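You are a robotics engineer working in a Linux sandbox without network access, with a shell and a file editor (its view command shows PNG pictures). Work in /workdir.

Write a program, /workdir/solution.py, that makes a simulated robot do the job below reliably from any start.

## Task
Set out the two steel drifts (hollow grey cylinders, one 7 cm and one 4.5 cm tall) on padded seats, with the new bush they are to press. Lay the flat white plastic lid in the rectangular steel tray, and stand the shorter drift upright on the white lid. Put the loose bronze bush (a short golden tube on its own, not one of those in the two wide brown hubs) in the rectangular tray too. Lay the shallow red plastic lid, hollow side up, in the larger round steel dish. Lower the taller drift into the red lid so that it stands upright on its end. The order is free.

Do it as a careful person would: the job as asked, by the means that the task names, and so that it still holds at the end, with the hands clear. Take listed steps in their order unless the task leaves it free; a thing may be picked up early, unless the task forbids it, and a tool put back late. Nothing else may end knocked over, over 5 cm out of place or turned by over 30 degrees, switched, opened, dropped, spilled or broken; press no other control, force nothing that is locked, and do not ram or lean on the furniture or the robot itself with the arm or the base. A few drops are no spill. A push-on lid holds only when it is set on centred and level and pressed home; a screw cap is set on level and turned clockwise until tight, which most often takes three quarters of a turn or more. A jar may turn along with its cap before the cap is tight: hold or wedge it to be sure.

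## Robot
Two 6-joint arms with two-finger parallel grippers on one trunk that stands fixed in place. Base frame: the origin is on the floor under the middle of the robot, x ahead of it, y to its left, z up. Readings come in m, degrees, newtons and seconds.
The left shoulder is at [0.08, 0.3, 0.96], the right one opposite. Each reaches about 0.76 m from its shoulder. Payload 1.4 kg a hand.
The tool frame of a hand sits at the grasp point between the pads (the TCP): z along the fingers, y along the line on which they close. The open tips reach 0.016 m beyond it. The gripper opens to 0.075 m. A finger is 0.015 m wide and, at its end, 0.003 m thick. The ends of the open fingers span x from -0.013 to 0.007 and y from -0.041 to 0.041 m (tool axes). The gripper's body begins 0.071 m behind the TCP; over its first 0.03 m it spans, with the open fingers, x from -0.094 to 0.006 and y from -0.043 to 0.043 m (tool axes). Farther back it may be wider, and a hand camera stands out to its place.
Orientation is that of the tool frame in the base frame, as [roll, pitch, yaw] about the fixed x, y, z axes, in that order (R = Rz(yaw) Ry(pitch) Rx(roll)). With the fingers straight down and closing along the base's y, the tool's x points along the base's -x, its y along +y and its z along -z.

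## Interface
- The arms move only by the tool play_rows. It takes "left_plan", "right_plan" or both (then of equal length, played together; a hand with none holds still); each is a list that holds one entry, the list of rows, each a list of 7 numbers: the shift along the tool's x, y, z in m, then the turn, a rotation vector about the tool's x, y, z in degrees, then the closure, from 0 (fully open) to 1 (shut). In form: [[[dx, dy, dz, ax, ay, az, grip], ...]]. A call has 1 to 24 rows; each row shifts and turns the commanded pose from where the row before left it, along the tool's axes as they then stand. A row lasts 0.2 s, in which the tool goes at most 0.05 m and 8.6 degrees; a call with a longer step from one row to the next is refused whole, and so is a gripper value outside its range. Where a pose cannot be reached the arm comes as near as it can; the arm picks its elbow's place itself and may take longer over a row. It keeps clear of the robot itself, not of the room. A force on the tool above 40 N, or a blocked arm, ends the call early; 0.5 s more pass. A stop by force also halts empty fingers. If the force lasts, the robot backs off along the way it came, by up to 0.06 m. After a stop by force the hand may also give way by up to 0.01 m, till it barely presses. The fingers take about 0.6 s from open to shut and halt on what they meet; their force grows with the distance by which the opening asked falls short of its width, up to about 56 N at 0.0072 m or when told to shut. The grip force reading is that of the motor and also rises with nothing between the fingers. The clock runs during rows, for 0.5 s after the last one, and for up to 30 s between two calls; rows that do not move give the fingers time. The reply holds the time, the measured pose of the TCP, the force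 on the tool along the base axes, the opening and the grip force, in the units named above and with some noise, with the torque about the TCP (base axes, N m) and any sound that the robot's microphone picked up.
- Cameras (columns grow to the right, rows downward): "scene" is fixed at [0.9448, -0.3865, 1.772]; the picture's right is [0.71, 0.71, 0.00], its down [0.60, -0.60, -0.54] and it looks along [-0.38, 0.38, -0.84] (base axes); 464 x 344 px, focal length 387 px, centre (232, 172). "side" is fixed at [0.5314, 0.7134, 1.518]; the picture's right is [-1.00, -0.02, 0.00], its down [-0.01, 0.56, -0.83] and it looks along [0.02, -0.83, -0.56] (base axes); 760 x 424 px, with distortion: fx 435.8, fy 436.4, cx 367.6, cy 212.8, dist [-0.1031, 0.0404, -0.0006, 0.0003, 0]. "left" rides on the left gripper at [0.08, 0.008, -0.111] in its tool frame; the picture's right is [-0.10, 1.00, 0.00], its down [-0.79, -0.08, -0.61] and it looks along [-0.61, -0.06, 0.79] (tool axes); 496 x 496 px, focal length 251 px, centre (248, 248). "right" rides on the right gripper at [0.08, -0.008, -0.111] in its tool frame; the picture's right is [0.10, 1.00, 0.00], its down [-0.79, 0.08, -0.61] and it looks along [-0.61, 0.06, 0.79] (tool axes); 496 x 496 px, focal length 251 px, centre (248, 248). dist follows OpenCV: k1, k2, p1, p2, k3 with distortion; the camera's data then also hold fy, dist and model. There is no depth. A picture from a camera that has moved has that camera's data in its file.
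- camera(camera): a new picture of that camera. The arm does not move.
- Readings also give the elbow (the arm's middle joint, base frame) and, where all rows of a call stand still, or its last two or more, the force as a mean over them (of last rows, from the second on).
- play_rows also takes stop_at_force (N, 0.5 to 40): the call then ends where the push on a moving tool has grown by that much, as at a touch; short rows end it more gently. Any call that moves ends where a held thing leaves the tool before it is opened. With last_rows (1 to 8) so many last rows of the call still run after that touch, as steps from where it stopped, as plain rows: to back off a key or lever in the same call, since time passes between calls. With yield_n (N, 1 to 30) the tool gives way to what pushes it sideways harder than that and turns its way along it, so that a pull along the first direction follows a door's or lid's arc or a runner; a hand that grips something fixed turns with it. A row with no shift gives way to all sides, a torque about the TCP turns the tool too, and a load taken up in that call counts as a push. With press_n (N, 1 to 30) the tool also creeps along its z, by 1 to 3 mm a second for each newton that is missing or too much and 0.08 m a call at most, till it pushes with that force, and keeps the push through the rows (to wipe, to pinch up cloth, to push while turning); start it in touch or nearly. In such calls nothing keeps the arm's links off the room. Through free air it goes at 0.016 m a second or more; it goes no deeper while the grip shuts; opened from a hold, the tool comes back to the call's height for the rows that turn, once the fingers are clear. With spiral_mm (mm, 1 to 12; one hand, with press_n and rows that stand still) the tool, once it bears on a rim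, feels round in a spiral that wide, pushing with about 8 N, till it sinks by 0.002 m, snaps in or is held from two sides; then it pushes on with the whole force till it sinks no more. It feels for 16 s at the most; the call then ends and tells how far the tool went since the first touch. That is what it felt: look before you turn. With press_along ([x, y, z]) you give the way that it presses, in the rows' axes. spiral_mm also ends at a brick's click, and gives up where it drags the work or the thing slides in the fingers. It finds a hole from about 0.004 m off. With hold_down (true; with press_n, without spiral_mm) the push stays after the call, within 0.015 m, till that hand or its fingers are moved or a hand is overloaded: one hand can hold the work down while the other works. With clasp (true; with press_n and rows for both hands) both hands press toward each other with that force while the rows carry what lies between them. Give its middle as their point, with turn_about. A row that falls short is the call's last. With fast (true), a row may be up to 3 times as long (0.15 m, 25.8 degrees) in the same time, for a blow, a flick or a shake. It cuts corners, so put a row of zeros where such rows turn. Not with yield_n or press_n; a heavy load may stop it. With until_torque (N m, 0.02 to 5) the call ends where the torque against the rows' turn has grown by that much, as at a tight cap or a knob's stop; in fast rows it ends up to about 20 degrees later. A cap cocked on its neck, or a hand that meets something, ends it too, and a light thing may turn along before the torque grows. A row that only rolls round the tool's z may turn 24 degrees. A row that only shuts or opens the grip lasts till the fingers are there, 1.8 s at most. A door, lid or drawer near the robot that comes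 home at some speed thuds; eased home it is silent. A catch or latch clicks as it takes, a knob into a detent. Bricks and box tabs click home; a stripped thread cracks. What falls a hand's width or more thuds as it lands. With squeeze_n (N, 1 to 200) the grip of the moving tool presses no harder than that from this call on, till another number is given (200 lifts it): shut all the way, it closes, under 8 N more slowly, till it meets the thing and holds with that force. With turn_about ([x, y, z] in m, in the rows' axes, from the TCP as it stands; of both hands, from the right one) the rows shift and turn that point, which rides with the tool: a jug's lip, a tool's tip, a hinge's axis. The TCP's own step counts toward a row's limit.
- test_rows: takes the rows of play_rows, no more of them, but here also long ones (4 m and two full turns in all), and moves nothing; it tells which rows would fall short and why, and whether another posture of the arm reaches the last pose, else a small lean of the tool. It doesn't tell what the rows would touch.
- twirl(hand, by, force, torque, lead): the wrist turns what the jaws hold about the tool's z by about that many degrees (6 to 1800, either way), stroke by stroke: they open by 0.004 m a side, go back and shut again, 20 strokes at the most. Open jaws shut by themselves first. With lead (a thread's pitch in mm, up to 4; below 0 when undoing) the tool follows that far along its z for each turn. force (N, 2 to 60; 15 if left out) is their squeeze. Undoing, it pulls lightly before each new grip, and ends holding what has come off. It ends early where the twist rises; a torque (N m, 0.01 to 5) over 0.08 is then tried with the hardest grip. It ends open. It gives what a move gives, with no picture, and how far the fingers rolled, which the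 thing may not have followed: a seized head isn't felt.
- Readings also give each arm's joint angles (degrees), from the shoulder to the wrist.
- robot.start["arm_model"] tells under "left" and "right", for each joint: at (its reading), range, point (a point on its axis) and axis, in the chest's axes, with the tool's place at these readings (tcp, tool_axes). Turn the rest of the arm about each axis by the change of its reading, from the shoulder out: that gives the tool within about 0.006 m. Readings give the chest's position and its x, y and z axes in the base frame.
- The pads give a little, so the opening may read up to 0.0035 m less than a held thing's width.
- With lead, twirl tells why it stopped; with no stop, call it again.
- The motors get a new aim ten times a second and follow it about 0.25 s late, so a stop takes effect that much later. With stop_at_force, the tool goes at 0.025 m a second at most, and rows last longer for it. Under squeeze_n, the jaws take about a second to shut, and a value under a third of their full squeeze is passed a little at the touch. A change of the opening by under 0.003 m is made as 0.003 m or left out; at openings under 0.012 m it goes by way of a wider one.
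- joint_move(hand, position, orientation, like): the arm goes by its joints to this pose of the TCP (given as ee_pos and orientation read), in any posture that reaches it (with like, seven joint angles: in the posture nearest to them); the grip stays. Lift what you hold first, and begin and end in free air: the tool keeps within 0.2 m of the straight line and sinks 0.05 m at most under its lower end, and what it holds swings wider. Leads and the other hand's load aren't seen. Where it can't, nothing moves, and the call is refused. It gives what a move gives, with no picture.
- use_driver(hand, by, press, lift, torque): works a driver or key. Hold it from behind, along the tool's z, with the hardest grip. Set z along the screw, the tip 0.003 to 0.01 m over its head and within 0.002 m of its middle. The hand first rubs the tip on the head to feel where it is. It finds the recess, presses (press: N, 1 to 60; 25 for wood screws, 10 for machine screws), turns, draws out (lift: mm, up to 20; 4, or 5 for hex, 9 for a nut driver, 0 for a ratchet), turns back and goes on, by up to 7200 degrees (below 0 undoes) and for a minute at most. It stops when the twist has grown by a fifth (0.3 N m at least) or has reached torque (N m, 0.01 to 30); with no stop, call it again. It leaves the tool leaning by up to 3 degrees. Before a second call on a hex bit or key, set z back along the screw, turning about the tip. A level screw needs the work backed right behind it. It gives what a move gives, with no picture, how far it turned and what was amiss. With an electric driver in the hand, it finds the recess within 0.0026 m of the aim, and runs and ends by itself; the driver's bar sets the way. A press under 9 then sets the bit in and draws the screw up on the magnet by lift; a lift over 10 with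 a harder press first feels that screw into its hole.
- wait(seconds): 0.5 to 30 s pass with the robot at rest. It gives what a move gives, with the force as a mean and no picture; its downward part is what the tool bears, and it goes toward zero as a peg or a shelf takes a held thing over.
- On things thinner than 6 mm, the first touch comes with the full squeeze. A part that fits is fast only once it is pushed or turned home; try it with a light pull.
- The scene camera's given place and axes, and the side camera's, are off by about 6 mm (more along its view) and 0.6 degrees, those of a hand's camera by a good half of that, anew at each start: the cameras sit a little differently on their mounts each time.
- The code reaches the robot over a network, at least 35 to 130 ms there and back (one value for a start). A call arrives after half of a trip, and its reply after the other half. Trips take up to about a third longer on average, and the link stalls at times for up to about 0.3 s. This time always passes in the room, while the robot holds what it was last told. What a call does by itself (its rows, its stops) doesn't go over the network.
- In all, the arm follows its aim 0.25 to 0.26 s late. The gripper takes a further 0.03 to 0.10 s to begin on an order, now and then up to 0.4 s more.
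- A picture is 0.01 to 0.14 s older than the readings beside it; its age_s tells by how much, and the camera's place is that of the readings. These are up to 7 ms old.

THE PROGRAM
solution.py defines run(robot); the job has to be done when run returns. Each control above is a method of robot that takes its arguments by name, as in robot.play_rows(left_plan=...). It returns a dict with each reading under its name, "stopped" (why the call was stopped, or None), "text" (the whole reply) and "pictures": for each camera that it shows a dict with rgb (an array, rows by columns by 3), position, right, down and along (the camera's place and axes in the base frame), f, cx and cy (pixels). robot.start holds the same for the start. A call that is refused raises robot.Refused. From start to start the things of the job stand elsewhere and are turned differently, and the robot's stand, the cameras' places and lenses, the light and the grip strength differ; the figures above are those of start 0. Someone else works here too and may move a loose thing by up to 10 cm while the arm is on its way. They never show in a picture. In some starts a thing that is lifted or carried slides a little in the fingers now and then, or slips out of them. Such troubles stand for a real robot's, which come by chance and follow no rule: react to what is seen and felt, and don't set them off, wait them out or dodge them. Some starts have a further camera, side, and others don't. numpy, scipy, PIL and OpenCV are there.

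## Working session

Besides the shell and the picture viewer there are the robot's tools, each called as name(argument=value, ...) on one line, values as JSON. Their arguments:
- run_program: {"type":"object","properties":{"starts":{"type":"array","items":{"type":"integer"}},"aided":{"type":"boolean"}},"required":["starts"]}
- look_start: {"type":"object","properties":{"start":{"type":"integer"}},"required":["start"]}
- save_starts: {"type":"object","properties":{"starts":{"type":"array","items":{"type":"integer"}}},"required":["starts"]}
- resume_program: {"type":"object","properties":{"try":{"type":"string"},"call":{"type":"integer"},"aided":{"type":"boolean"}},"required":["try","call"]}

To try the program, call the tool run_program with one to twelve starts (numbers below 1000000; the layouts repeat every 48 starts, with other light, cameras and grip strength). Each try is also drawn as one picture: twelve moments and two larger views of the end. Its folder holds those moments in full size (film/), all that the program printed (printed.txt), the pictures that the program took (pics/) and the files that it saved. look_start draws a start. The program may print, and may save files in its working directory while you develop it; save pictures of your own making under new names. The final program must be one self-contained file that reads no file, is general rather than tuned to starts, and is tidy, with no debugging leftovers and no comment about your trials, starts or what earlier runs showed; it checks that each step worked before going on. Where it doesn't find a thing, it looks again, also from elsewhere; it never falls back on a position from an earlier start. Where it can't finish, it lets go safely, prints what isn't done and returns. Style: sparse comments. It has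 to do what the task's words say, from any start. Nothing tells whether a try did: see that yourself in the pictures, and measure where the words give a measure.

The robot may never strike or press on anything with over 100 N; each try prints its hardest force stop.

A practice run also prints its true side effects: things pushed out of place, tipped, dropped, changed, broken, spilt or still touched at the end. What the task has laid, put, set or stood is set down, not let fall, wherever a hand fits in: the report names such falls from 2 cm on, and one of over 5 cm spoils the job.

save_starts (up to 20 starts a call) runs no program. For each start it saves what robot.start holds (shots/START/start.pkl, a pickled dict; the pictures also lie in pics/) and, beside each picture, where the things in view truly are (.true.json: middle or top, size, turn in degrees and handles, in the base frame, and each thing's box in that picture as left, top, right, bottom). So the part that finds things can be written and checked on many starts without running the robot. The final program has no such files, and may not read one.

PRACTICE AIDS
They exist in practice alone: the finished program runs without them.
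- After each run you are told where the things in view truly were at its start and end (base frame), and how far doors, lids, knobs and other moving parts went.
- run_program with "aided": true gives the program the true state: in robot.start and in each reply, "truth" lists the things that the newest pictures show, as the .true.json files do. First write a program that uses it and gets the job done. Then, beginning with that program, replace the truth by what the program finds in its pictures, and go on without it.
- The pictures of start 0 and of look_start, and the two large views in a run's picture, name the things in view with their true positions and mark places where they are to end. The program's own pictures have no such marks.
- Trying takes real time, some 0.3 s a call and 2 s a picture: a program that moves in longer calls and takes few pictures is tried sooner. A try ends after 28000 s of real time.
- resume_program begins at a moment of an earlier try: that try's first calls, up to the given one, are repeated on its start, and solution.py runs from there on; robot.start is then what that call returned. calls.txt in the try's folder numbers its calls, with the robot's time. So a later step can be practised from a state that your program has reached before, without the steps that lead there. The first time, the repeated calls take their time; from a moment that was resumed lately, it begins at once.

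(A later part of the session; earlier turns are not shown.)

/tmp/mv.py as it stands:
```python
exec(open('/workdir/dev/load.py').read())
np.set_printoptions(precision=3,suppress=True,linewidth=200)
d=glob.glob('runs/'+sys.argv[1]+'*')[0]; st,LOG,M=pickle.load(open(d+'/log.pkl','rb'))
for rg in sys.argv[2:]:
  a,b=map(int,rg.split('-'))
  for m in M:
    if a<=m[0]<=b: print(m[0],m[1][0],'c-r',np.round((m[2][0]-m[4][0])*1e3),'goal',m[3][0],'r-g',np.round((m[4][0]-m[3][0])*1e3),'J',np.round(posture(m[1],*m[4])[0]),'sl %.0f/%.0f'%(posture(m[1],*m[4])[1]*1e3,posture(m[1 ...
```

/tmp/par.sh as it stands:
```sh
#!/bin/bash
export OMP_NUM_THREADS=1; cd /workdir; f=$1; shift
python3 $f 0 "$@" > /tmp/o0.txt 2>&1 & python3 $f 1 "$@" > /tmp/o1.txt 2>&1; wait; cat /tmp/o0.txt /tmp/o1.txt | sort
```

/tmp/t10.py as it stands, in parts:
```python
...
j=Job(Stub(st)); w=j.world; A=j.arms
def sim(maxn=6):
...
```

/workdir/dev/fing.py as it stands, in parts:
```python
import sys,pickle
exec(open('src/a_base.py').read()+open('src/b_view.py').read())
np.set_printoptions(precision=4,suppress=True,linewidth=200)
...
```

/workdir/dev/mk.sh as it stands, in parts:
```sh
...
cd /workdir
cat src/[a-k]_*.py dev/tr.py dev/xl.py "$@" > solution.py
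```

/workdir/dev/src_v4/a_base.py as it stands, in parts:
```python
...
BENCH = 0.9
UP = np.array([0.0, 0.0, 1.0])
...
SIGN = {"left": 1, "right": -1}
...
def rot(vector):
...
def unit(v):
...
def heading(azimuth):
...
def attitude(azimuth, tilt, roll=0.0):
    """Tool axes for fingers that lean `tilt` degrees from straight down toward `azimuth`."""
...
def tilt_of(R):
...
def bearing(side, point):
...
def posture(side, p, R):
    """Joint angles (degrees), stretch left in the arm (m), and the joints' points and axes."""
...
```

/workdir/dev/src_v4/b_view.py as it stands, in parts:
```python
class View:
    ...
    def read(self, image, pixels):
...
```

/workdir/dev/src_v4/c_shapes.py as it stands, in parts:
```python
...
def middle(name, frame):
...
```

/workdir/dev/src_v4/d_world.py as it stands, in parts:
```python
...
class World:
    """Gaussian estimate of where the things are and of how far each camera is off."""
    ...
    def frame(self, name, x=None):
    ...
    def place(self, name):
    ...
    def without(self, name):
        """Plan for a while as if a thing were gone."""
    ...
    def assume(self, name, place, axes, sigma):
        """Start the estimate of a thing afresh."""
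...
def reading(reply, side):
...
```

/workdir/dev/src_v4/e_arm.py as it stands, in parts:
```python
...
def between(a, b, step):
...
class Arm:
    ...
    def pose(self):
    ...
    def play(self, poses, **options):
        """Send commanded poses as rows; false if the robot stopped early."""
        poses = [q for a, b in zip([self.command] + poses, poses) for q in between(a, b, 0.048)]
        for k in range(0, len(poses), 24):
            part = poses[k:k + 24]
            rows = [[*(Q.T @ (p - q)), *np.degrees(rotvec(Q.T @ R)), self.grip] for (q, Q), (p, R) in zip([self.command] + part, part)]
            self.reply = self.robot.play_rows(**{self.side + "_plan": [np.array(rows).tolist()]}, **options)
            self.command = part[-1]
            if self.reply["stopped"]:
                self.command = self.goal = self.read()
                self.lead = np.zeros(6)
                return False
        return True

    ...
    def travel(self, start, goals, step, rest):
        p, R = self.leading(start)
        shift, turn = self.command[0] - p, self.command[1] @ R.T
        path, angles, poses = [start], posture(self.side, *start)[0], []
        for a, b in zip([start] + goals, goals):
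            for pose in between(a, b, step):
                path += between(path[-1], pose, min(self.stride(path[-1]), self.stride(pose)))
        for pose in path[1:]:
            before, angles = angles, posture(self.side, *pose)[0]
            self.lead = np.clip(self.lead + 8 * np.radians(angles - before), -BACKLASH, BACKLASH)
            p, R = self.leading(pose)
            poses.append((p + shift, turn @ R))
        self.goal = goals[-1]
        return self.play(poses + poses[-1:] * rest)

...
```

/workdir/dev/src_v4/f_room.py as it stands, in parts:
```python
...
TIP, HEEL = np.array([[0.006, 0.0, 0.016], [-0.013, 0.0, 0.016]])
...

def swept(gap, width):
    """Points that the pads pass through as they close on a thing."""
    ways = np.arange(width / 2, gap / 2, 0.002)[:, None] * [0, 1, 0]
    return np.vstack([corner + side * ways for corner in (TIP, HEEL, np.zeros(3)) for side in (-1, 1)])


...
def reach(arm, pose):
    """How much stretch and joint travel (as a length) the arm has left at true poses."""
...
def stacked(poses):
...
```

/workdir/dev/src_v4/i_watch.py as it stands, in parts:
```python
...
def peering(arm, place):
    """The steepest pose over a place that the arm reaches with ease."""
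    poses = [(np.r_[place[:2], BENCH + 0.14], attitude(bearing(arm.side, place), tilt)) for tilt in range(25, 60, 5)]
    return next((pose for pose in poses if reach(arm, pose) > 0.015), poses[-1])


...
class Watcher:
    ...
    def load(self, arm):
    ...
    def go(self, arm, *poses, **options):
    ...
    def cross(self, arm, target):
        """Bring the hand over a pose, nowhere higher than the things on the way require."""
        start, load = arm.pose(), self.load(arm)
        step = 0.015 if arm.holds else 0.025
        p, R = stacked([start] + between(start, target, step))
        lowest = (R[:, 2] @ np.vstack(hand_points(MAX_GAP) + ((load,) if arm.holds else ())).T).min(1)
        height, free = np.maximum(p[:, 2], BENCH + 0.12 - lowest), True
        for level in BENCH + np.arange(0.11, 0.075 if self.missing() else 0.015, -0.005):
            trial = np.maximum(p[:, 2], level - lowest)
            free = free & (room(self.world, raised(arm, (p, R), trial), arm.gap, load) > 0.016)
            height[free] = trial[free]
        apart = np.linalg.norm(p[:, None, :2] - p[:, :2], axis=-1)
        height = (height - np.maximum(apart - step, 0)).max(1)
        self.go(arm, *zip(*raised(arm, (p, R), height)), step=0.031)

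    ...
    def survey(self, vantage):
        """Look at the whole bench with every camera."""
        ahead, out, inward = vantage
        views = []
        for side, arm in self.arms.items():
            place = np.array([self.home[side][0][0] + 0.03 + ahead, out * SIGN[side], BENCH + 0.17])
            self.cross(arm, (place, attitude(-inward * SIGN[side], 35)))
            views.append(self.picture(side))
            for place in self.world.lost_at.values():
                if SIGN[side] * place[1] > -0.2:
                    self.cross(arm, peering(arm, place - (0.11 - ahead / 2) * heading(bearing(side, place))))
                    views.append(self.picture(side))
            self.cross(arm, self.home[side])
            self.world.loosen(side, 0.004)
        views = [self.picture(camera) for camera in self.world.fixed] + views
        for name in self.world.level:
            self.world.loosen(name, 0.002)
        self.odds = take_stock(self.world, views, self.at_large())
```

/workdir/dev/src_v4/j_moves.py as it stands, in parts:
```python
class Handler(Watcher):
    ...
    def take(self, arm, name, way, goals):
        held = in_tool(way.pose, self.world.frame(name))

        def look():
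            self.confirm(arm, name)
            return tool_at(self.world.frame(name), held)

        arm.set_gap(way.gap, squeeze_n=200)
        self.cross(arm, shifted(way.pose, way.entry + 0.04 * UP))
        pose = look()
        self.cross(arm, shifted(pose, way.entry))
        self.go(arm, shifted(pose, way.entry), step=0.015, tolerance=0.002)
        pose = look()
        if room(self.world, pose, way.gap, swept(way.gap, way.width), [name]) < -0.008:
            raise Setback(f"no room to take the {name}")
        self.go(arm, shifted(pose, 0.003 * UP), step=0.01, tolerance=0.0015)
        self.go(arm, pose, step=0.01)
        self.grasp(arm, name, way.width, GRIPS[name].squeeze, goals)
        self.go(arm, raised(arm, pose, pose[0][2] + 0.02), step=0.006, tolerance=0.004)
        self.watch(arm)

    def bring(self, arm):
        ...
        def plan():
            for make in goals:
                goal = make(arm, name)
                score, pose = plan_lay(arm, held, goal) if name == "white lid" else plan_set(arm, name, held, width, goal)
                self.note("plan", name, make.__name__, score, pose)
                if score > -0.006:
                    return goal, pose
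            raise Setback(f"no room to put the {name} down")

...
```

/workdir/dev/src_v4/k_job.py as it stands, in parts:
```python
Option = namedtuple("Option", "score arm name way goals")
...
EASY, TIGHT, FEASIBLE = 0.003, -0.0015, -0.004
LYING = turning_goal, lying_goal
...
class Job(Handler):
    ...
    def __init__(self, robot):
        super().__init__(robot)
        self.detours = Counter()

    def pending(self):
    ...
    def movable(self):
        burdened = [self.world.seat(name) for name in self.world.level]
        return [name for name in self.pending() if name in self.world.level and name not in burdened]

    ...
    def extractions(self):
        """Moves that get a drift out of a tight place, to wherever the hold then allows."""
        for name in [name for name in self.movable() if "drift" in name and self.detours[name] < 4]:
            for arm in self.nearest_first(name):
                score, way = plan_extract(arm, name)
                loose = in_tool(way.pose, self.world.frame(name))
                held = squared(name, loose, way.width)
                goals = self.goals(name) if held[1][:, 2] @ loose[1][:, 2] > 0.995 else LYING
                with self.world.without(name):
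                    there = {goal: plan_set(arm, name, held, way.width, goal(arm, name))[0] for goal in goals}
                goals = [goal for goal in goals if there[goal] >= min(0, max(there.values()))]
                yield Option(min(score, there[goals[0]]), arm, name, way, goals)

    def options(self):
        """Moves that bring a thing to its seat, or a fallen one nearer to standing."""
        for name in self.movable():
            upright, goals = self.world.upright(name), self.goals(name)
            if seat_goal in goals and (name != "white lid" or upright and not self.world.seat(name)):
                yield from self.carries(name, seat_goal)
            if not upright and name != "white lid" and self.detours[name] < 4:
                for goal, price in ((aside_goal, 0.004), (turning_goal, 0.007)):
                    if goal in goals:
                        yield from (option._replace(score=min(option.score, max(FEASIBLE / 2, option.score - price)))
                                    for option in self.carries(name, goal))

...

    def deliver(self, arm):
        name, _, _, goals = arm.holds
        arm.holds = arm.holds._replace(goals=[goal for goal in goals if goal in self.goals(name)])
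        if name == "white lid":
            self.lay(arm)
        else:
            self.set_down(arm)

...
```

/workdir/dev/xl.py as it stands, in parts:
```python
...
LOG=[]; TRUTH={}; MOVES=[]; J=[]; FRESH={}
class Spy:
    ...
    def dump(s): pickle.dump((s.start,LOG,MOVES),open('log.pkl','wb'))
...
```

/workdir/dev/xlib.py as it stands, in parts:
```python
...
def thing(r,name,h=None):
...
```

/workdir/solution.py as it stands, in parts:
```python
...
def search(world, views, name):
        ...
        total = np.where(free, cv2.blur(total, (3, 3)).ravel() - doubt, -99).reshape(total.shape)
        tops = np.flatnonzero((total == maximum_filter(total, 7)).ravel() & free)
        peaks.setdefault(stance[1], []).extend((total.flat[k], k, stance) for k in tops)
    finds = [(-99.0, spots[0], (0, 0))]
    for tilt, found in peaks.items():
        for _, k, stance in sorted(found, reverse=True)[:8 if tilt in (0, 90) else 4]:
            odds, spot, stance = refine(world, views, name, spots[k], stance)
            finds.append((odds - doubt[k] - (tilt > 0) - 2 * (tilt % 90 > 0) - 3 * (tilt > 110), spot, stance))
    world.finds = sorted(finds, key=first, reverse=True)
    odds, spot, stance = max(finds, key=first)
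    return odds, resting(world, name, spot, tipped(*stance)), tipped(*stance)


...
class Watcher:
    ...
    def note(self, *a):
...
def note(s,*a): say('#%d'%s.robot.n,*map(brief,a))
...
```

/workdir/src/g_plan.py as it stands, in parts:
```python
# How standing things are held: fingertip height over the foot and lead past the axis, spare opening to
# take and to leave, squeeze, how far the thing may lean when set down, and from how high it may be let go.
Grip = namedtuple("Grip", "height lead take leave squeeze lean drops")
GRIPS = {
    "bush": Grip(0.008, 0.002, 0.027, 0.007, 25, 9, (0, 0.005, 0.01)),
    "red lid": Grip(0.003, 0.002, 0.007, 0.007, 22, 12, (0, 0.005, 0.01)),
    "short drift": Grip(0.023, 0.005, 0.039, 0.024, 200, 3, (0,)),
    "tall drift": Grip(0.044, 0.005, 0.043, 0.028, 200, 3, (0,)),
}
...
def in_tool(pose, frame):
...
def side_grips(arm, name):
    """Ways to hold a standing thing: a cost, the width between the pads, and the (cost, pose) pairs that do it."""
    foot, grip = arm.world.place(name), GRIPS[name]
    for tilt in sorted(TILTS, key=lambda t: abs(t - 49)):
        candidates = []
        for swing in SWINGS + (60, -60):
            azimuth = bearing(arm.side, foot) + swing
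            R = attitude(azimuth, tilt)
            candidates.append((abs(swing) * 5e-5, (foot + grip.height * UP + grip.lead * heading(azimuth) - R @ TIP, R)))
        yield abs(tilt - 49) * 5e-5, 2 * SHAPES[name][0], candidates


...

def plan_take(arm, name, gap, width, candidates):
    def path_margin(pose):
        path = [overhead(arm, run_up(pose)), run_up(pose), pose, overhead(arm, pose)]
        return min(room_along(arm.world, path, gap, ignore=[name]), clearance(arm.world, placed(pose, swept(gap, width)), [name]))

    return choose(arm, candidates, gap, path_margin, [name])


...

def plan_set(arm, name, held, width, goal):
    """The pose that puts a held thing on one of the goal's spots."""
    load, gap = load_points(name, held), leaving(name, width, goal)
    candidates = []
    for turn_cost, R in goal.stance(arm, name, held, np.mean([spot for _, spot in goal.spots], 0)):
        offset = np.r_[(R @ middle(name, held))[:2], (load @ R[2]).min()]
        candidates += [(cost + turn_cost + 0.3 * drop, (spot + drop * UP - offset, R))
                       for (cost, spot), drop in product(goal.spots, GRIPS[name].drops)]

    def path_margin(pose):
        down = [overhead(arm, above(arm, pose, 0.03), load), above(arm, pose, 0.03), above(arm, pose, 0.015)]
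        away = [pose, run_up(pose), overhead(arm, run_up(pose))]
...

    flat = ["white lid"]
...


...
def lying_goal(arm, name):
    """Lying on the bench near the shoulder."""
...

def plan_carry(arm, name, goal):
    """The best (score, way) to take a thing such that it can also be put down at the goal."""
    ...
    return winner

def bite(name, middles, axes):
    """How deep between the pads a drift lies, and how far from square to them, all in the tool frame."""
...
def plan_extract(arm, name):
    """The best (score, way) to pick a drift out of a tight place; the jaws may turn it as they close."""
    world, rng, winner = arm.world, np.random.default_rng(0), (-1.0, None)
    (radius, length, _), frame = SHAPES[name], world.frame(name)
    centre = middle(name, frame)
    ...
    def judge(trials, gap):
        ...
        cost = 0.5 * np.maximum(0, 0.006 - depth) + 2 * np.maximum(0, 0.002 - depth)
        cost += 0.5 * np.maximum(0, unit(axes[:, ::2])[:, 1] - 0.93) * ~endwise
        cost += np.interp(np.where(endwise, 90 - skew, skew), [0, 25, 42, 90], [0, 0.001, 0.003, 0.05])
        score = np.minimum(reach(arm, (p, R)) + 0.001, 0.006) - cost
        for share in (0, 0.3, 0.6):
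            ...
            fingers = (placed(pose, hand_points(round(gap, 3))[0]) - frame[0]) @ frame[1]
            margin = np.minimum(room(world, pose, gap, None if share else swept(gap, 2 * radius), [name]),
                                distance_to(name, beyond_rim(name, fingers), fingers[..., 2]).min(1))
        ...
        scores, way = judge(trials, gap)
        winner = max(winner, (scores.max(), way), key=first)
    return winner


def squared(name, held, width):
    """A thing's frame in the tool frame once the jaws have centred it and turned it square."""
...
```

```bash
cd /workdir; cat > /tmp/u16.py <<'EOF'
exec(open('/workdir/dev/load.py').read())
np.set_printoptions(precision=1,suppress=True,linewidth=200)
ALL=[]
for d in sorted(glob.glob('runs/02[4567]_start*')):
    try: st,LOG,M=pickle.load(open(d+'/log.pkl','rb'))
    except Exception: continue
    a=np.array([[posture(m[1],*m[4])[1]*1e3,posture(m[1],*m[2])[1]*1e3,np.linalg.norm(m[6][:2]),np.linalg.norm(m[4][0]-m[3][0])*1e3,m[0]] for m in M]); ALL.append(a)
    if '027' not in d: print(d[5:],'min read sl %.1f cmd %.1f'%(a[:,0].min(),a[:,1].min()),'maxF',a[a[:,2].argmax()][[0,2,4]],'max err',a[a[:,3].argmax()][[0,3,4]])
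a=np.vstack(ALL)
for lo,hi in ((0,2),(2,4),(4,6),(6,8),(8,12),(12,20),(20,40),(40,300)):
    k=(a[:,0]>=lo)&(a[:,0]<hi); print(lo,hi,k.sum(),np.percentile(a[k,2],[50,90,99,100]))
EOF
python3 /tmp/u16.py; df -h /workdir | tail -1; du -sh runs
```

```text
025_start35 min read sl 0.8 cmd 3.1 maxF [ 14.1  17.7 112. ] max err [ 26.9  20.8 155. ]
025_start37 min read sl 15.9 cmd 14.0 maxF [ 18.3  18.4 200. ] max err [144.2  18.6 111. ]
025_start38 min read sl 9.9 cmd 10.9 maxF [14.4 17.8 70. ] max err [ 27.6  20.3 119. ]
025_start39 min read sl 13.9 cmd 13.6 maxF [ 23.4  17.7 208. ] max err [165.1  17.3 127. ]
025_start40 min read sl 21.0 cmd 21.3 maxF [ 24.2  17.8 113. ] max err [141.9  20.1 187. ]
025_start41 min read sl 0.8 cmd -2.7 maxF [ 14.   18.5 108. ] max err [  0.9  24.6 141. ]
025_start42 min read sl 11.6 cmd 11.3 maxF [ 15.1  16.5 152. ] max err [ 74.8  17.5 101. ]
025_start43 min read sl 11.7 cmd 10.0 maxF [ 15.2  18.4 212. ] max err [ 20.2  23.1 219. ]
025_start44 min read sl 19.6 cmd 20.3 maxF [ 31.4  17.  105. ] max err [ 73.3  18.1 176. ]
025_start45 min read sl 3.9 cmd 3.7 maxF [23.6 16.9 84. ] max err [  8.1  21.  164. ]
025_start46 min read sl 13.6 cmd 12.3 maxF [ 17.7  17.6 124. ] max err [125.1  22.6 193. ]
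025_start47 min read sl 10.2 cmd 10.4 maxF [ 15.3  17.5 185. ] max err [ 18.   20.9 193. ]
026_start0 min read sl 0.5 cmd 0.2 maxF [21.7 17.2 37. ] max err [ 98.8 174.8 111. ]
026_start10 min read sl 8.8 cmd 8.1 maxF [  8.8  13.1 191. ] max err [152.2  19.6 170. ]
026_start12 min read sl 12.7 cmd 12.4 maxF [ 19.9  16.6 111. ] max err [125.   15.7 105. ]
026_start14 min read sl 3.2 cmd 4.9 maxF [12.5 15.3 78. ] max err [ 23.7  17.5 155. ]
026_start2 min read sl 12.4 cmd 12.6 maxF [26.  15.8 75. ] max err [ 84.1 188.1 107. ]
026_start20 min read sl 1.7 cmd 1.2 maxF [ 18.5  15.4 145. ] max err [362.2  17.3  34. ]
026_start36 min read sl 21.1 cmd 20.5 maxF [ 33.1   9.  206. ] max err [ 34.8  25.1 132. ]
026_start6 min read sl 7.3 cmd 6.8 maxF [ 20.1  18.  238. ] max err [ 53.8 161.2 197. ]
026_start8 min read sl 0.8 cmd 1.9 maxF [ 17.8  15.5 138. ] max err [153.7  20.8 174. ]
026_start9 min read sl 7.7 cmd 8.3 maxF [26.4 14.5 36. ] max err [169.6  18.8 110. ]
0 2 232 [ 2.8  7.  35.1 38.4]
2 4 101 [ 5.4 10.3 17.8 34.4]
4 6 140 [ 6.  12.6 15.7 34.5]
6 8 111 [ 5.8 11.8 15.1 15.8]
8 12 255 [ 6.7 11.7 16.2 16.5]
12 20 753 [ 6.5 13.6 17.6 18.5]
20 40 1036 [ 6.  12.4 16.7 18.7]
40 300 4522 [ 3.1  6.9 10.2 14.7]
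/dev/vda        252G  9.9G   72G  13% /
6.9G	runs
```

```bash
cd /workdir; cat > /tmp/u17.py <<'EOF'
exec(open('/workdir/dev/load.py').read())
np.set_printoptions(precision=1,suppress=True,linewidth=200)
R=[]
for d in sorted(glob.glob('runs/02[567]_start*')):
    try: st,LOG,M=pickle.load(open(d+'/log.pkl','rb'))
    except Exception: continue
    for n,c,r in LOG:
        if c in SIGN:
            a,s,_,_=posture(c,*reading(r['rd'],c)); e=r['rd'][c+'_joint angles'][3]
            if s<.007: R.append((e,a[2],s*1e3,np.linalg.norm(r['rd'][c+'_force']),d[5:],n,c[0]))
R.sort()
for r in R[::max(1,len(R)//36)]: print('real %.1f mine %.1f slack %.1f F %.0f'%r[:4],*r[4:])
print([('%.0f/%.0f F%.0f'%(r[0],r[1],r[3]),r[4][-3:],r[5]) for r in R if r[3]>14][:30])
EOF
python3 /tmp/u17.py; python3 /tmp/mv.py 025_start41 128-150
```

```text
real 11.2 mine 19.3 slack 0.6 F 3 027_start107 189 r
real 15.0 mine 19.1 slack 0.6 F 6 027_start101 469 r
real 15.9 mine 19.2 slack 0.6 F 3 027_start104 959 l
real 16.2 mine 20.2 slack 0.8 F 3 025_start35 253 r
real 16.6 mine 16.0 slack 0.1 F 3 027_start101 774 r
real 16.6 mine 19.7 slack 0.7 F 6 027_start105 608 l
real 17.1 mine 18.8 slack 0.5 F 1 027_start101 809 r
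real 17.4 mine 13.7 slack -0.1 F 4 027_start101 901 r
real 17.6 mine 18.6 slack 0.5 F 1 026_start0 209 r
real 17.8 mine 17.8 slack 0.3 F 5 027_start101 372 r
real 18.1 mine 19.2 slack 0.6 F 1 027_start101 818 r
real 18.6 mine 15.2 slack 0.0 F 1 027_start101 324 r
real 19.3 mine 20.5 slack 0.9 F 6 025_start35 225 r
real 19.5 mine 22.2 slack 1.4 F 4 027_start104 259 r
real 19.9 mine 21.3 slack 1.1 F 1 027_start104 933 l
real 20.7 mine 20.9 slack 1.0 F 2 027_start101 864 r
real 21.1 mine 22.2 slack 1.4 F 7 027_start105 505 l
real 22.2 mine 23.1 slack 1.7 F 3 026_start20 117 l
real 22.4 mine 22.8 slack 1.6 F 3 027_start101 283 r
real 22.7 mine 23.0 slack 1.7 F 33 027_start106 938 r
real 22.9 mine 23.7 slack 1.9 F 9 026_start20 234 l
real 23.4 mine 24.4 slack 2.2 F 7 027_start104 389 r
real 23.7 mine 25.7 slack 2.8 F 5 027_start104 970 r
real 24.0 mine 25.1 slack 2.6 F 10 027_start104 345 l
real 24.4 mine 24.7 slack 2.4 F 5 027_start104 834 r
real 24.5 mine 25.7 slack 2.8 F 8 027_start105 81 l
real 25.1 mine 26.0 slack 3.0 F 13 027_start107 210 r
real 25.4 mine 26.7 slack 3.3 F 5 027_start104 246 l
real 25.7 mine 26.2 slack 3.1 F 4 027_start104 621 r
real 25.9 mine 27.1 slack 3.5 F 7 026_start20 133 l
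real 26.1 mine 26.5 slack 3.2 F 3 026_start14 193 r
real 26.4 mine 27.0 slack 3.5 F 4 026_start20 250 l
real 26.5 mine 27.7 slack 3.9 F 11 027_start104 943 r
real 26.9 mine 28.0 slack 4.0 F 2 027_start107 301 r
real 27.4 mine 28.1 slack 4.1 F 2 027_start101 256 r
real 27.7 mine 28.2 slack 4.1 F 9 027_start105 661 l
real 28.1 mine 28.7 slack 4.4 F 8 027_start100 311 l
real 28.5 mine 29.2 slack 4.7 F 8 025_start35 207 r
real 29.6 mine 30.1 slack 5.3 F 4 027_start106 262 l
real 30.1 mine 30.6 slack 5.6 F 12 027_start104 510 r
real 30.4 mine 30.8 slack 5.7 F 10 025_start41 131 l
real 30.6 mine 31.5 slack 6.2 F 10 027_start104 234 r
real 30.9 mine 31.0 slack 5.9 F 11 026_start8 202 r
real 31.2 mine 31.5 slack 6.2 F 15 027_start101 646 r
real 32.0 mine 32.5 slack 6.9 F 7 026_start0 222 r
[('23/23 F33', '106', 938), ('26/27 F22', '106', 486), ('26/26 F19', '106', 426), ('27/28 F15', 't45', 154), ('28/29 F17', '105', 226), ('28/29 F15', 't45', 158), ('30/30 F15', '105', 347), ('30/31 F17', '106', 953), ('30/31 F14', '106', 531), ('31/31 F14', '106', 500), ('31/31 F15', '105', 94), ('31/31 F15', '101', 646)]
129 l c-r [-1. -0.  1.] goal [0.373 0.302 1.056] r-g [ 1. -2.  5.] J [ -0. -16. 106.  50.  -0.   2.] sl 158/156 t41 [ 0. -1. -0.] 0.0749
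130 l c-r [-0. -3. -6.] goal [0.701 0.254 0.983] r-g [-2.  1. -2.] J [-4. 57. 31. 42. -0.  2.] sl 6/11 t51 [10.  1.  2.] 0.0749
132 l c-r [ 1. -2. 16.] goal [0.693 0.244 0.982] r-g [ -0.   0. -11.] J [-5. 53. 42. 35.  1.  1.] sl 16/24 t51 [ 1.  0. -1.] 0.0749
133 l c-r [ -0.  -2. -10.] goal [0.703 0.243 0.943] r-g [ 1.  0. 15.] J [-5. 53. 45. 29.  1.  1.] sl 19/28 t53 [ 1. -0.  3.] 0.0749
134 l c-r [-1. -2. -7.] goal [0.703 0.243 0.943] r-g [ 0. -0. -4.] J [-5. 54. 47. 28.  1.  1.] sl 21/30 t52 [-4.  0.  0.] 0.0749
135 l c-r [-1. -0. -3.] goal [0.703 0.243 0.943] r-g [-1.  0. -4.] J [-5. 54. 46. 29.  1.  1.] sl 21/29 t52 [-4.  0. -0.] 0.0749
136 l c-r [ 0. -1. -0.] goal [0.703 0.243 0.943] r-g [-1. -0.  1.] J [-5. 55. 45. 30.  1.  2.] sl 19/27 t52 [-6.  1. -1.] 0.0749
138 l c-r [ -1.   0. -14.] goal [0.733 0.242 0.913] r-g [ 1.  0. 10.] J [-5. 70. 21. 37.  1.  1.] sl 1/12 t53 [ 1. -0.  1.] 0.0749
139 l c-r [ -2.  -0. -10.] goal [0.733 0.242 0.913] r-g [ 0. -1. -4.] J [-5. 72. 20. 38.  1.  2.] sl 1/12 t52 [-4.  1.  1.] 0.0749
140 l c-r [-2. -1. -7.] goal [0.733 0.242 0.913] r-g [ 0.  1. -4.] J [-5. 71. 21. 37.  1.  1.] sl 1/12 t52 [-2. -0.  1.] 0.0749
141 l c-r [ -7.  -3. -31.] goal [0.733 0.242 0.913] r-g [ 5. -0. 24.] J [-5. 69. 20. 36.  1.  2.] sl 1/12 t55 [-5.  0.  3.] 0.0749
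142 l c-r [ -8.  -1. -27.] goal [0.733 0.242 0.913] r-g [ 1. -1. -4.] J [-5. 72. 20. 37.  1.  1.] sl 1/12 t52 [ 2. -0.  4.] 0.0749
143 l c-r [ -7.  -0. -16.] goal [0.733 0.242 0.91 ] r-g [ 2. -0.  1.] J [-5. 70. 22. 36.  1.  2.] sl 2/12 t53 [ 5. -1.  1.] 0.0749
144 l c-r [ -3.  -1. -14.] goal [0.733 0.242 0.91 ] r-g [-3.  1. -0.] J [-5. 71. 21. 38.  1.  2.] sl 1/12 t51 [-2.  1.  1.] 0.0666
145 l c-r [ 1. -1.  4.] goal [0.725 0.242 0.93 ] r-g [ -4.  -1. -18.] J [-5. 66. 29. 36.  1.  1.] sl 5/15 t50 [-8.  1. -3.] 0.0666
146 l c-r [ 2. -1. -4.] goal [0.725 0.242 0.93 ] r-g [-3.  0. -0.] J [-5. 66. 26. 38.  1.  2.] sl 3/14 t51 [-1.  0.  0.] 0.0666
149 l c-r [ 3. -4.  9.] goal [0.688 0.066 0.967] r-g [ 1.  3. -4.] J [-21.  55.  46.  21.   1.   2.] sl 21/31 t60 [-6.  3. -2.] 0.0666
```

```bash
cd /workdir; grep -E "plan short" runs/027_start107/out.txt | tail -4 | cut -c1-140
python3 - <<'EOF'
p='src/a_base.py'; s=open(p).read()
s=s.rstrip('\n')+'''


def eased(side, p, R):
    """The poses with the fingers turned up as far as it takes to keep the elbow bent and the wrist off its stop."""
    for _ in range(4):
        angles, slack, _, axes = posture(side, p, R)
        turn = np.maximum((0.005 - slack) / 0.17, np.radians(angles[..., 3] - 83) / 1.5)
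        R = rot(-axes[..., 1, :] * np.clip(turn, 0, 0.08)[..., None]) @ R
    return p, R


def swung(side, a, b, step):
    """Poses from a to b, on a straight line for the tool's place and for the wrist's joints."""
    start, end = posture(side, *a)[0], posture(side, *b)[0]
    count = int(max(np.linalg.norm(b[0] - a[0]) / step, np.linalg.norm((end - start)[4:]) / 5, abs(end - start)[0] / 5))
    share = np.linspace(0, 1, count + 2)[:, None]
    angles = start + share * (end - start)
    R = attitude(angles[:, 0], 180 - angles[:, 1:4].sum(1)) @ rot(np.radians(angles[:, 4:5]) * [-1, 0, 0])
    return a[0] + share * (b[0] - a[0]), R @ rot(np.radians(angles[:, 5:]) * UP)


'''
open(p,'w').write(s)

p='src/e_arm.py'; s=open(p).read()
s=s.replace('''        """Send commanded poses as rows; false if the robot stopped early."""''','''        """Send commanded poses as rows; false if the robot stopped early or did not follow."""''')
s=s.replace('''            if self.reply["stopped"]:
''','''            if self.reply["stopped"] or np.linalg.norm(self.command[0] - self.read()[0]) > 0.075:
''')
s=s.replace('''        return self.play(poses + poses[-1:] * rest)''','''        return self.play(list(zip(*eased(self.side, *stacked(poses + poses[-1:] * rest)))))''')
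open(p,'w').write(s)

p='src/i_watch.py'; s=open(p).read()
s=s.replace("p, R = stacked([start] + between(start, target, step))","p, R = swung(arm.side, start, target, step)")
s=s.replace('''    """The steepest pose over a place that the arm reaches with ease."""
    poses = [(np.r_[place[:2], BENCH + 0.14], attitude(bearing(arm.side, place), tilt)) for tilt in range(25, 60, 5)]
    return next((pose for pose in poses if reach(arm, pose) > 0.015), poses[-1])
''','''    """The steepest pose over a place that the arm reaches with ease, if there is one."""
    poses = [(np.r_[place[:2], BENCH + 0.14], attitude(bearing(arm.side, place), tilt)) for tilt in range(25, 65, 5)]
    return next((pose for pose in poses if reach(arm, pose) > 0.012), None)
''')
s=s.replace('''                if SIGN[side] * place[1] > -0.2:
                    self.cross(arm, peering(arm, place - (0.11 - ahead / 2) * heading(bearing(side, place))))
''','''                pose = peering(arm, place - (0.11 - ahead / 2) * heading(bearing(side, place)))
                if pose and SIGN[side] * place[1] > -0.2:
                    self.cross(arm, pose)
''')
open(p,'w').write(s)

p='src/f_room.py'; s=open(p).read()
s=s.replace('''def swept(gap, width):
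    """Points that the pads pass through as they close on a thing."""
    ways = np.arange(width / 2, gap / 2, 0.002)[:, None] * [0, 1, 0]
    return np.vstack([corner + side * ways for corner in (TIP, HEEL, np.zeros(3)) for side in (-1, 1)])
''','''def swept(gap):
    """Points between the pads, where there must be nothing but the thing to be taken."""
    ways = np.arange(-gap / 2, gap / 2, 0.002)[:, None] * [0, 1, 0]
    return np.vstack([corner + ways for corner in (TIP, HEEL, np.zeros(3))])
''')
open(p,'w').write(s)

p='src/j_moves.py'; s=open(p).read()
s=s.replace("swept(way.gap, way.width)","swept(way.gap)")
open(p,'w').write(s)

p='src/g_plan.py'; s=open(p).read()
s=s.replace("def plan_take(arm, name, gap, width, candidates):","def plan_take(arm, name, gap, candidates):").replace("swept(gap, width)","swept(gap)").replace("plan_take(arm, name, gap, width, candidates)","plan_take(arm, name, gap, candidates)")
s=s.replace("swept(gap, 2 * radius)","swept(gap)")
s=s.replace('''    """The best (score, way) to pick a drift out of a tight place; the jaws may turn it as they close."""
    world, rng, winner = arm.world, np.random.default_rng(0), (-1.0, None)
''','''    """(score, way) pairs for picking a drift out of a tight place; the jaws may turn it as they close."""
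    world, rng = arm.world, np.random.default_rng(0)
''')
s=s.replace('''        cost += 0.5 * np.maximum(0, unit(axes[:, ::2])[:, 1] - 0.93) * ~endwise
''','''        cost += 0.1 * np.maximum(0, abs(unit(axes[:, ::2])[:, 1]) - 0.88) * ~endwise + 0.1 * abs(trials[:, 4])
''')
s=s.replace("score = np.minimum(reach(arm, (p, R)) + 0.001, 0.006) - cost","score = np.minimum(0.7 * reach(arm, (p, R)) - 0.002, 0.006) - cost")
s=s.replace('''        winner = max(winner, (scores.max(), way), key=first)
    return winner


def squared''','''        yield scores.max(), way


def squared''')
open(p,'w').write(s)

p='src/k_job.py'; s=open(p).read()
old=s[s.index("        for name in [name for name in self.movable() if \"drift\" in name"):s.index("    def options")]
new='''        for name in [name for name in self.movable() if "drift" in name and self.detours[name] < 4]:
            ways = [(score, way, arm) for arm in self.arms.values() for score, way in plan_extract(arm, name) if score > FEASIBLE]
            for score, way, arm in sorted(ways, key=first, reverse=True):
                loose = in_tool(way.pose, self.world.frame(name))
                held = squared(name, loose, way.width)
                goals = self.goals(name) if held[1][:, 2] @ loose[1][:, 2] > 0.995 else LYING
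                with self.world.without(name):
                    there = {goal: plan_set(arm, name, held, way.width, goal(arm, name))[0] for goal in goals}
                goals = [goal for goal in goals if there[goal] >= min(0, max(there.values()))]
                yield Option(min(score, there[goals[0]]), arm, name, way, goals)
                if there[goals[0]] > score:
                    break

'''
s=s.replace(old,new)
open(p,'w').write(s)
EOF
cat > /tmp/b3.py <<'EOF'
# planning on logged states: RUN:call
exec(open('/tmp/b2.py').read().split("if sys.argv[0].endswith('b2")[0])
def state(key):
    f='/tmp/cs/st_%s.st'%key.replace(':','_')
    if not os.path.exists(f):
        run,n=key.split(':'); st_,LOG,M=pickle.load(open(glob.glob('runs/'+run+'*')[0]+'/log.pkl','rb')); r=[l for l in LOG if l[0]>int(n)][0][2]; pickle.dump((r['state'],World(st_).slot),open(f,'wb'))
    S,w.slot=pickle.load(open(f,'rb')); w.x,w.cov,w.level,w.stance,w.edge=S['x'].copy(),S['cov'].copy(),dict(S['level']),dict(S['stance']),dict(S['edge']); j.detours.clear(); j.dropped=set()
K3='027_start100:293 027_start100:215 027_start101:245 027_start101:279 027_start104:195 027_start104:223 027_start105:246 027_start105:294 027_start106:339 027_start107:294 027_start103:227 027_start103:329'.split()
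if sys.argv[0].endswith('b3.py'):
  for key in (sys.argv[2:] or K3)[int(sys.argv[1])::2]:
    t0=time.time(); state(key); s=''
    for nm in [n for n in j.pending() if 'drift' in n]:
        f=w.frame(nm); c=middle(nm,f); a=f[1][:,2]; s+='%s %s az%d t%d '%(nm[:2],np.round(c-w.place(('tray','dish')[nm[0]=='t']),3)[:2],np.degrees(np.arctan2(a[1],a[0])),np.degrees(np.arccos(a[2].clip(-1,1))))
    x=w.place('tray')[0]; out,ok=sim(); print(key[9:],'OK ' if ok else 'BAD','%.2f'%x,s,' | '.join(out),'%.0fs'%(time.time()-t0),flush=True)
EOF
python3 - <<'EOF'
exec(open('/workdir/dev/load.py').read())
a=(np.array([.4,.3,1.]),attitude(60,30,40)); b=(np.array([.6,.1,.95]),attitude(-50,50,-60))
p,R=swung('left',a,b,.02); print(len(p),abs(R[0]-a[1]).max(),abs(R[-1]-b[1]).max())
q=(np.array([[.74,.24,.92],[.5,.3,1.05]]),attitude(np.zeros(2),np.array([50,0.]),np.zeros(2))); print(posture('left',*q)[:2],posture('left',*eased('left',*q))[:2],tilt_of(eased('left',*q)[1]))
EOF
/tmp/par.sh /tmp/b3.py
```

```text
#586 plan short drift lying_goal -0.0300 [ 0.527 -0.3    0.915] az-1 t40
#588 plan short drift aside_goal -0.1232 [0.524 0.041 0.925] az11 t127
#588 plan short drift turning_goal -0.0311 [ 0.525 -0.282  0.915] az-84 t40
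#588 plan short drift lying_goal -0.0300 [ 0.527 -0.3    0.915] az-1 t40
16 3.3306690738754696e-16 4.440892098500626e-16
(array([[ -5.90427068,  73.70973283,  13.7       ,  42.74039807,
          4.51961878,  -3.80308806],
       [  0.        ,  54.50092885,  13.7       , 111.79907115,
          0.        ,   0.        ]]), array([-0.01187012, -0.05312294])) (array([[-5.90427068e+00,  6.63498394e+01,  3.07065786e+01,
         2.85100505e+01,  4.51961878e+00, -3.80308806e+00],
       [ 0.00000000e+00,  3.98289014e+01,  3.30205962e+01,
         8.88158529e+01, -1.76556252e-31, -1.78100157e-16]]), array([0.00567141, 0.00731587])) [54.56082741 18.33464944]
100:215 OK  0.68 sh [-0.049  0.025] az0 t0 ta [-0.042 -0.01 ] az-164 t63  shR asid -1.2/psi40 t40 | shR seat 11.7/psi55 t55 | taL lyin 1.9/psi28 t45 sk34 | taL turn 4.3/psi70 t20 | taL seat 12.0/psi61 t29 19s
100:293 OK  0.67 ta [-0.044 -0.011] az-164 t63  taL lyin 0.9/psi29 t44 sk19 | taL turn 4.3/psi70 t20 | taL seat 12.0/psi61 t29 13s
101:245 OK  0.68 sh [-0.042  0.058] az-78 t89  shR turn -3.1/psi90 t45 ends sk27 g | shR seat 10.4/psi61 t31 9s
101:279 BAD 0.67 sh [-0.046  0.061] az88 t89  STUCK -1000.0 9s
103:227 OK  0.59 sh [-0.047  0.035] az0 t0 ta [0.001 0.008] az56 t86  shR seat 3.8/psi29 t29 | taR lyin 6.0/psi146 t60 | taR asid 7.8/psi90 t0 | taL seat 12.0/psi49 t49 25s
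103:329 OK  0.56 ta [0.001 0.006] az55 t86  taR lyin 5.9/psi147 t61 | taR asid 7.9/psi90 t0 | taL seat 12.0/psi49 t49 12s
104:195 BAD 0.68 sh [-0.04  -0.021] az-52 t89 ta [-0.037 -0.013] az-165 t66  taL lyin 6.0/psi30 t37 | taL turn 4.3/psi70 t20 | taL seat 12.0/psi61 t29 | STUCK -1000.0 37s
104:223 BAD 0.67 sh [ 0.013 -0.074] az39 t89 ta [-0.032 -0.011] az-165 t65  taL lyin 6.0/psi29 t37 | taL turn 4.3/psi70 t20 | taL seat 12.0/psi61 t29 | STUCK -1000.0 37s
105:246 BAD 0.72 sh [-0.048  0.054] az0 t0  STUCK -9.1 20s
105:294 BAD 0.72 sh [-0.015  0.071] az0 t0  STUCK -6.2 13s
106:339 OK  0.68 sh [-0.04  0.02] az104 t89  shR turn 0.1/psi90 t39 ends sk16 | shR seat 12.0/psi61 t29 10s
107:294 BAD 0.67 sh [-0.045  0.042] az161 t89  STUCK -1000.0 9s
```

```bash
cd /workdir; cat > /tmp/u18.py <<'EOF'
exec(open('/tmp/b3.py').read().split("if sys.argv[0].endswith('b3")[0])
for key in '027_start101:245 027_start101:279 027_start104:195 027_start104:223 027_start105:246 027_start105:294 027_start106:339 027_start107:294'.split()[int(sys.argv[1])::2]:
    o=''; nm='short drift'
    for pull,turn in ((0,0),(.04,0),(.09,0),(.06,30),(.06,-30)):
        state(key); c=w.place('tray').copy(); Q=rot(UP*np.radians(turn))
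        for k in [k for k in w.level if k in('tray','bush','white lid',nm)]:
            p,R=w.frame(k); w.assume(k,c+Q@(p-c)-[pull,0,0],Q@R,.001)
        f=w.frame(nm); sc,way,arm=max(((*r,arm) for arm in A.values() for r in plan_extract(arm,nm)),key=first); h=in_tool(way.pose,f); d,sk=bite(nm,middle(nm,h)[None],h[1][None,:,2])
        o+=' | %s %.1f g%.0f t%.0f sk%.0f b%.0f'%(arm.side[0],sc*1e3,way.gap*1e3,tilt_of(way.pose[1]),sk[0],d[0]*1e3)
    print(key[9:],o,flush=True)
EOF
/tmp/par.sh /tmp/u18.py
```

```text
101:245  | r -3.1 g55 t45 sk63 b3 | r -2.6 g55 t32 sk72 b5 | r -2.2 g55 t32 sk66 b4 | r -2.6 g45 t23 sk82 b5 | r -2.2 g55 t33 sk66 b3
101:279  | r -7.0 g45 t39 sk64 b2 | r -2.9 g55 t34 sk63 b2 | r -2.8 g45 t17 sk80 b6 | r -4.8 g55 t27 sk75 b2 | r -2.9 g55 t33 sk64 b2
104:195  | r -4.5 g55 t41 sk62 b2 | r -1.3 g55 t34 sk63 b4 | r 3.5 g65 t25 sk57 b6 | l 0.7 g55 t46 sk22 b2 | r 0.0 g65 t32 sk63 b2
104:223  | l -4.0 g45 t63 sk17 b2 | l -2.6 g45 t57 sk29 b2 | l -3.6 g45 t56 sk27 b2 | l -2.4 g45 t48 sk7 b2 | l -3.5 g45 t64 sk32 b2
105:246  | r -5.0 g45 t56 sk0 b2 | r -1.2 g45 t49 sk0 b3 | r 0.7 g45 t38 sk0 b6 | r 1.9 g45 t36 sk0 b3 | l -1.6 g45 t50 sk0 b3
105:294  | r -5.2 g45 t60 sk0 b2 | r -1.6 g45 t52 sk0 b3 | r -0.3 g45 t43 sk0 b6 | r 0.4 g45 t39 sk0 b6 | r -3.3 g45 t55 sk0 b2
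106:339  | r 0.1 g65 t39 sk74 b2 | r 4.0 g75 t30 sk75 b3 | r 5.5 g75 t21 sk79 b6 | r 5.3 g65 t25 sk75 b6 | r 4.5 g65 t29 sk70 b5
107:294  | r -4.1 g75 t44 sk34 b3 | r 1.0 g65 t38 sk30 b2 | r 4.8 g55 t30 sk25 b6 | r 3.2 g55 t31 sk20 b5 | r 1.4 g45 t36 sk21 b6
```

```bash
cd /workdir; python3 - <<'EOF'
p='src/g_plan.py'; s=open(p).read()
s=s.replace('''# take and to leave, squeeze, how far the thing may lean when set down, and from how high it may be let go.
Grip = namedtuple("Grip", "height lead take leave squeeze lean drops")''','''# take and to leave, squeeze, and how far the thing may lean when set down.
Grip = namedtuple("Grip", "height lead take leave squeeze lean")''')
s=s.replace(", (0, 0.005, 0.01)),","),").replace(", (0,)),","),")
s=s.replace('''    candidates = []
    for turn_cost, R in goal.stance''','''    candidates, drops = [], [0] if "drift" in name and goal.stance is standing else [0, 0.005, 0.01]
    for turn_cost, R in goal.stance''')
s=s.replace('''        candidates += [(cost + turn_cost + 0.3 * drop, (spot + drop * UP - offset, R))
                       for (cost, spot), drop in product(goal.spots, GRIPS[name].drops)]
''','''        candidates += [(cost + turn_cost + 0.3 * drop, (spot + drop * UP - offset, R))
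                       for (cost, spot), drop in product(goal.spots, drops)]
''')
s=s.replace('''def plan_set(''','''def anyhow(arm, name, held, spot):
    return [(0.0, attitude(bearing(arm.side, spot), tilt)) for tilt in range(20, 70, 10)]


def plan_set(''')
s=s.replace('''def plan_carry(''','''def last_resort(arm, name):
    return lying_goal(arm, name)._replace(stance=anyhow)


def plan_carry(''')
open(p,'w').write(s)
p='src/k_job.py'; s=open(p).read()
print(s[s.index('    def deliver'):])
EOF
```

```text
    def deliver(self, arm):
        name, _, _, goals = arm.holds
        arm.holds = arm.holds._replace(goals=[goal for goal in goals if goal in self.goals(name)])
        if name == "white lid":
            self.lay(arm)
        else:
            self.set_down(arm)

    def step(self):
        """Bring one thing nearer to its seat; false if there is no way to."""
        for arm in self.arms.values():
            if arm.holds:
                self.deliver(arm)
                return True
        score, arm, name, way, goals = self.next_move()
        self.note("OPTION", name, arm and arm.side, goals and goals[0].__name__, score, way and way.pose, way and way.gap, way and way.width)
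        if score < FEASIBLE:
            return False
        if name != "white lid":
            self.take(arm, name, way, goals)
        else:
            if self.world.past_edge(self.world.place(name)) > LID_READY:
                self.draw_to_edge(arm)
            if self.world.past_edge(self.world.place(name)) > LID_READY:
                raise Setback("the white lid does not overhang enough")
            self.pinch(arm, goals)
        self.detours[name] += goals[0] is not seat_goal
        self.deliver(arm)
        return True

    def recover(self):
        """Let go of what is not properly held and draw the hands away from the bench."""
        world = self.world
        for arm in self.arms.values():
            if arm.holds:
                arm.set_gap(0)
            if arm.holds and not self.holding(arm):
                name, place, arm.holds = arm.holds.name, arm.pose()[0], None
                arm.set_gap(min(MAX_GAP, arm.gap + 0.02), squeeze_n=200)
                self.dropped.add(name)
                world.lost_at[name] = place
                for other in world.level:
                    if np.linalg.norm((world.place(other) - place)[:2]) < 0.15:
                        world.loosen(other, 0.008)
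            pose = arm.pose()
            if pose[0][2] < BENCH + 0.1:
                clear = above(arm, pose, 0.03) if arm.holds else run_up(pose)
                arm.move(clear, overhead(arm, clear, self.load(arm)), step=0.01)

    def attempt(self, action):
        try:
            return action()
        except (Setback, self.robot.Refused) as setback:
            print(f"Setback: {setback}.")
            self.note("SETBACK", setback)
            self.recover()
            return True

    def advance(self, looks):
        """Look, then make one move; false if none was made."""
        self.survey(VANTAGES[looks % len(VANTAGES)])
        unsure = not self.world.edge or self.missing() and not looks
        return bool(self.pending()) and not unsure and self.step()

    def retire(self):
        for arm in self.arms.values():
            if arm.holds:
                arm.holds = arm.holds._replace(goals=(aside_goal, *LYING))
                self.deliver(arm)
            self.cross(arm, self.home[arm.side])

    def work(self):
        self.attempt(self.rise)
        looks = 0
        for _ in range(40):
            looks = 0 if self.attempt(lambda: self.advance(looks)) else looks + 1
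            if looks and not self.pending():
                return
            if looks > len(VANTAGES):
                break
        self.attempt(self.retire)


def run(robot):
    job = Job(robot)
    job.work()
    for name in job.pending():
        print(f"Not done: the {name} is not on its seat, the {SEATS[name]}.")
```

```bash
cd /workdir; python3 - <<'EOF'
p='src/k_job.py'; s=open(p).read()
s=s.replace("        self.detours = Counter()\n","        self.tries, self.detours = Counter(), Counter()\n")
s=s.replace("if name in self.world.level and name not in burdened]","if name in self.world.level and name not in burdened and self.tries[name] < 9]")
s=s.replace('''            return False
        if name != "white lid":''','''            return False
        self.tries[name] += 1
        if name != "white lid":''')
s=s.replace('''                arm.holds = arm.holds._replace(goals=(aside_goal, *LYING))
''','''                arm.holds = arm.holds._replace(goals=(aside_goal,))
''')
open(p,'w').write(s)
p='src/j_moves.py'; s=open(p).read()
s=s.replace("            for make in goals:","            for make in (*goals, last_resort):")
open(p,'w').write(s)
EOF
cat > dev/tidy.sh <<'EOF'
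#!/bin/bash
cd /workdir
python3 - <<'PY'
import glob,re
s=''
for f in sorted(glob.glob('src/[a-k]_*.py')): s+=open(f).read().strip('\n')+'\n\n\n'
s=re.sub(r'    def note\(self, \*a\):\n        pass\n\n','',s)
s=''.join(l for l in s.splitlines(True) if 'self.note(' not in l and 'world.finds' not in l)
s='"""Sets out two drifts on their padded seats, with the bush that they are to press."""\n'+s.rstrip('\n')+'\n'
open('solution.py','w').write(s); compile(s,'s','exec'); print(len(s.splitlines()),'lines')
PY
EOF
chmod +x dev/tidy.sh; dev/tidy.sh; python3 -m pyflakes solution.py 2>&1 | head; OMP_NUM_THREADS=1 python3 /tmp/t9.py "[0,9,36]"; cp src/*.py dev/src_v4/
```

```text
1916 lines
python3.13: No module named pyflakes
 0 [ 0.73 -0.18] whR 11.4 | buR 6.2/49 | shR 11.4/61 | reL 0.8/52 | taL 11.1/67 3s
 9 [ 0.73 -0.08] whR 8.4 | reL 9.5/49 | taL 11.5/58 | shR 1.6/64 | buR -0.4/49 20s
36 [ 0.58 -0.13] whR 10.4 | buR 10.7/49 | shR 12.0/49 | reL 11.7/43 | taL 12.0/49 3s
```

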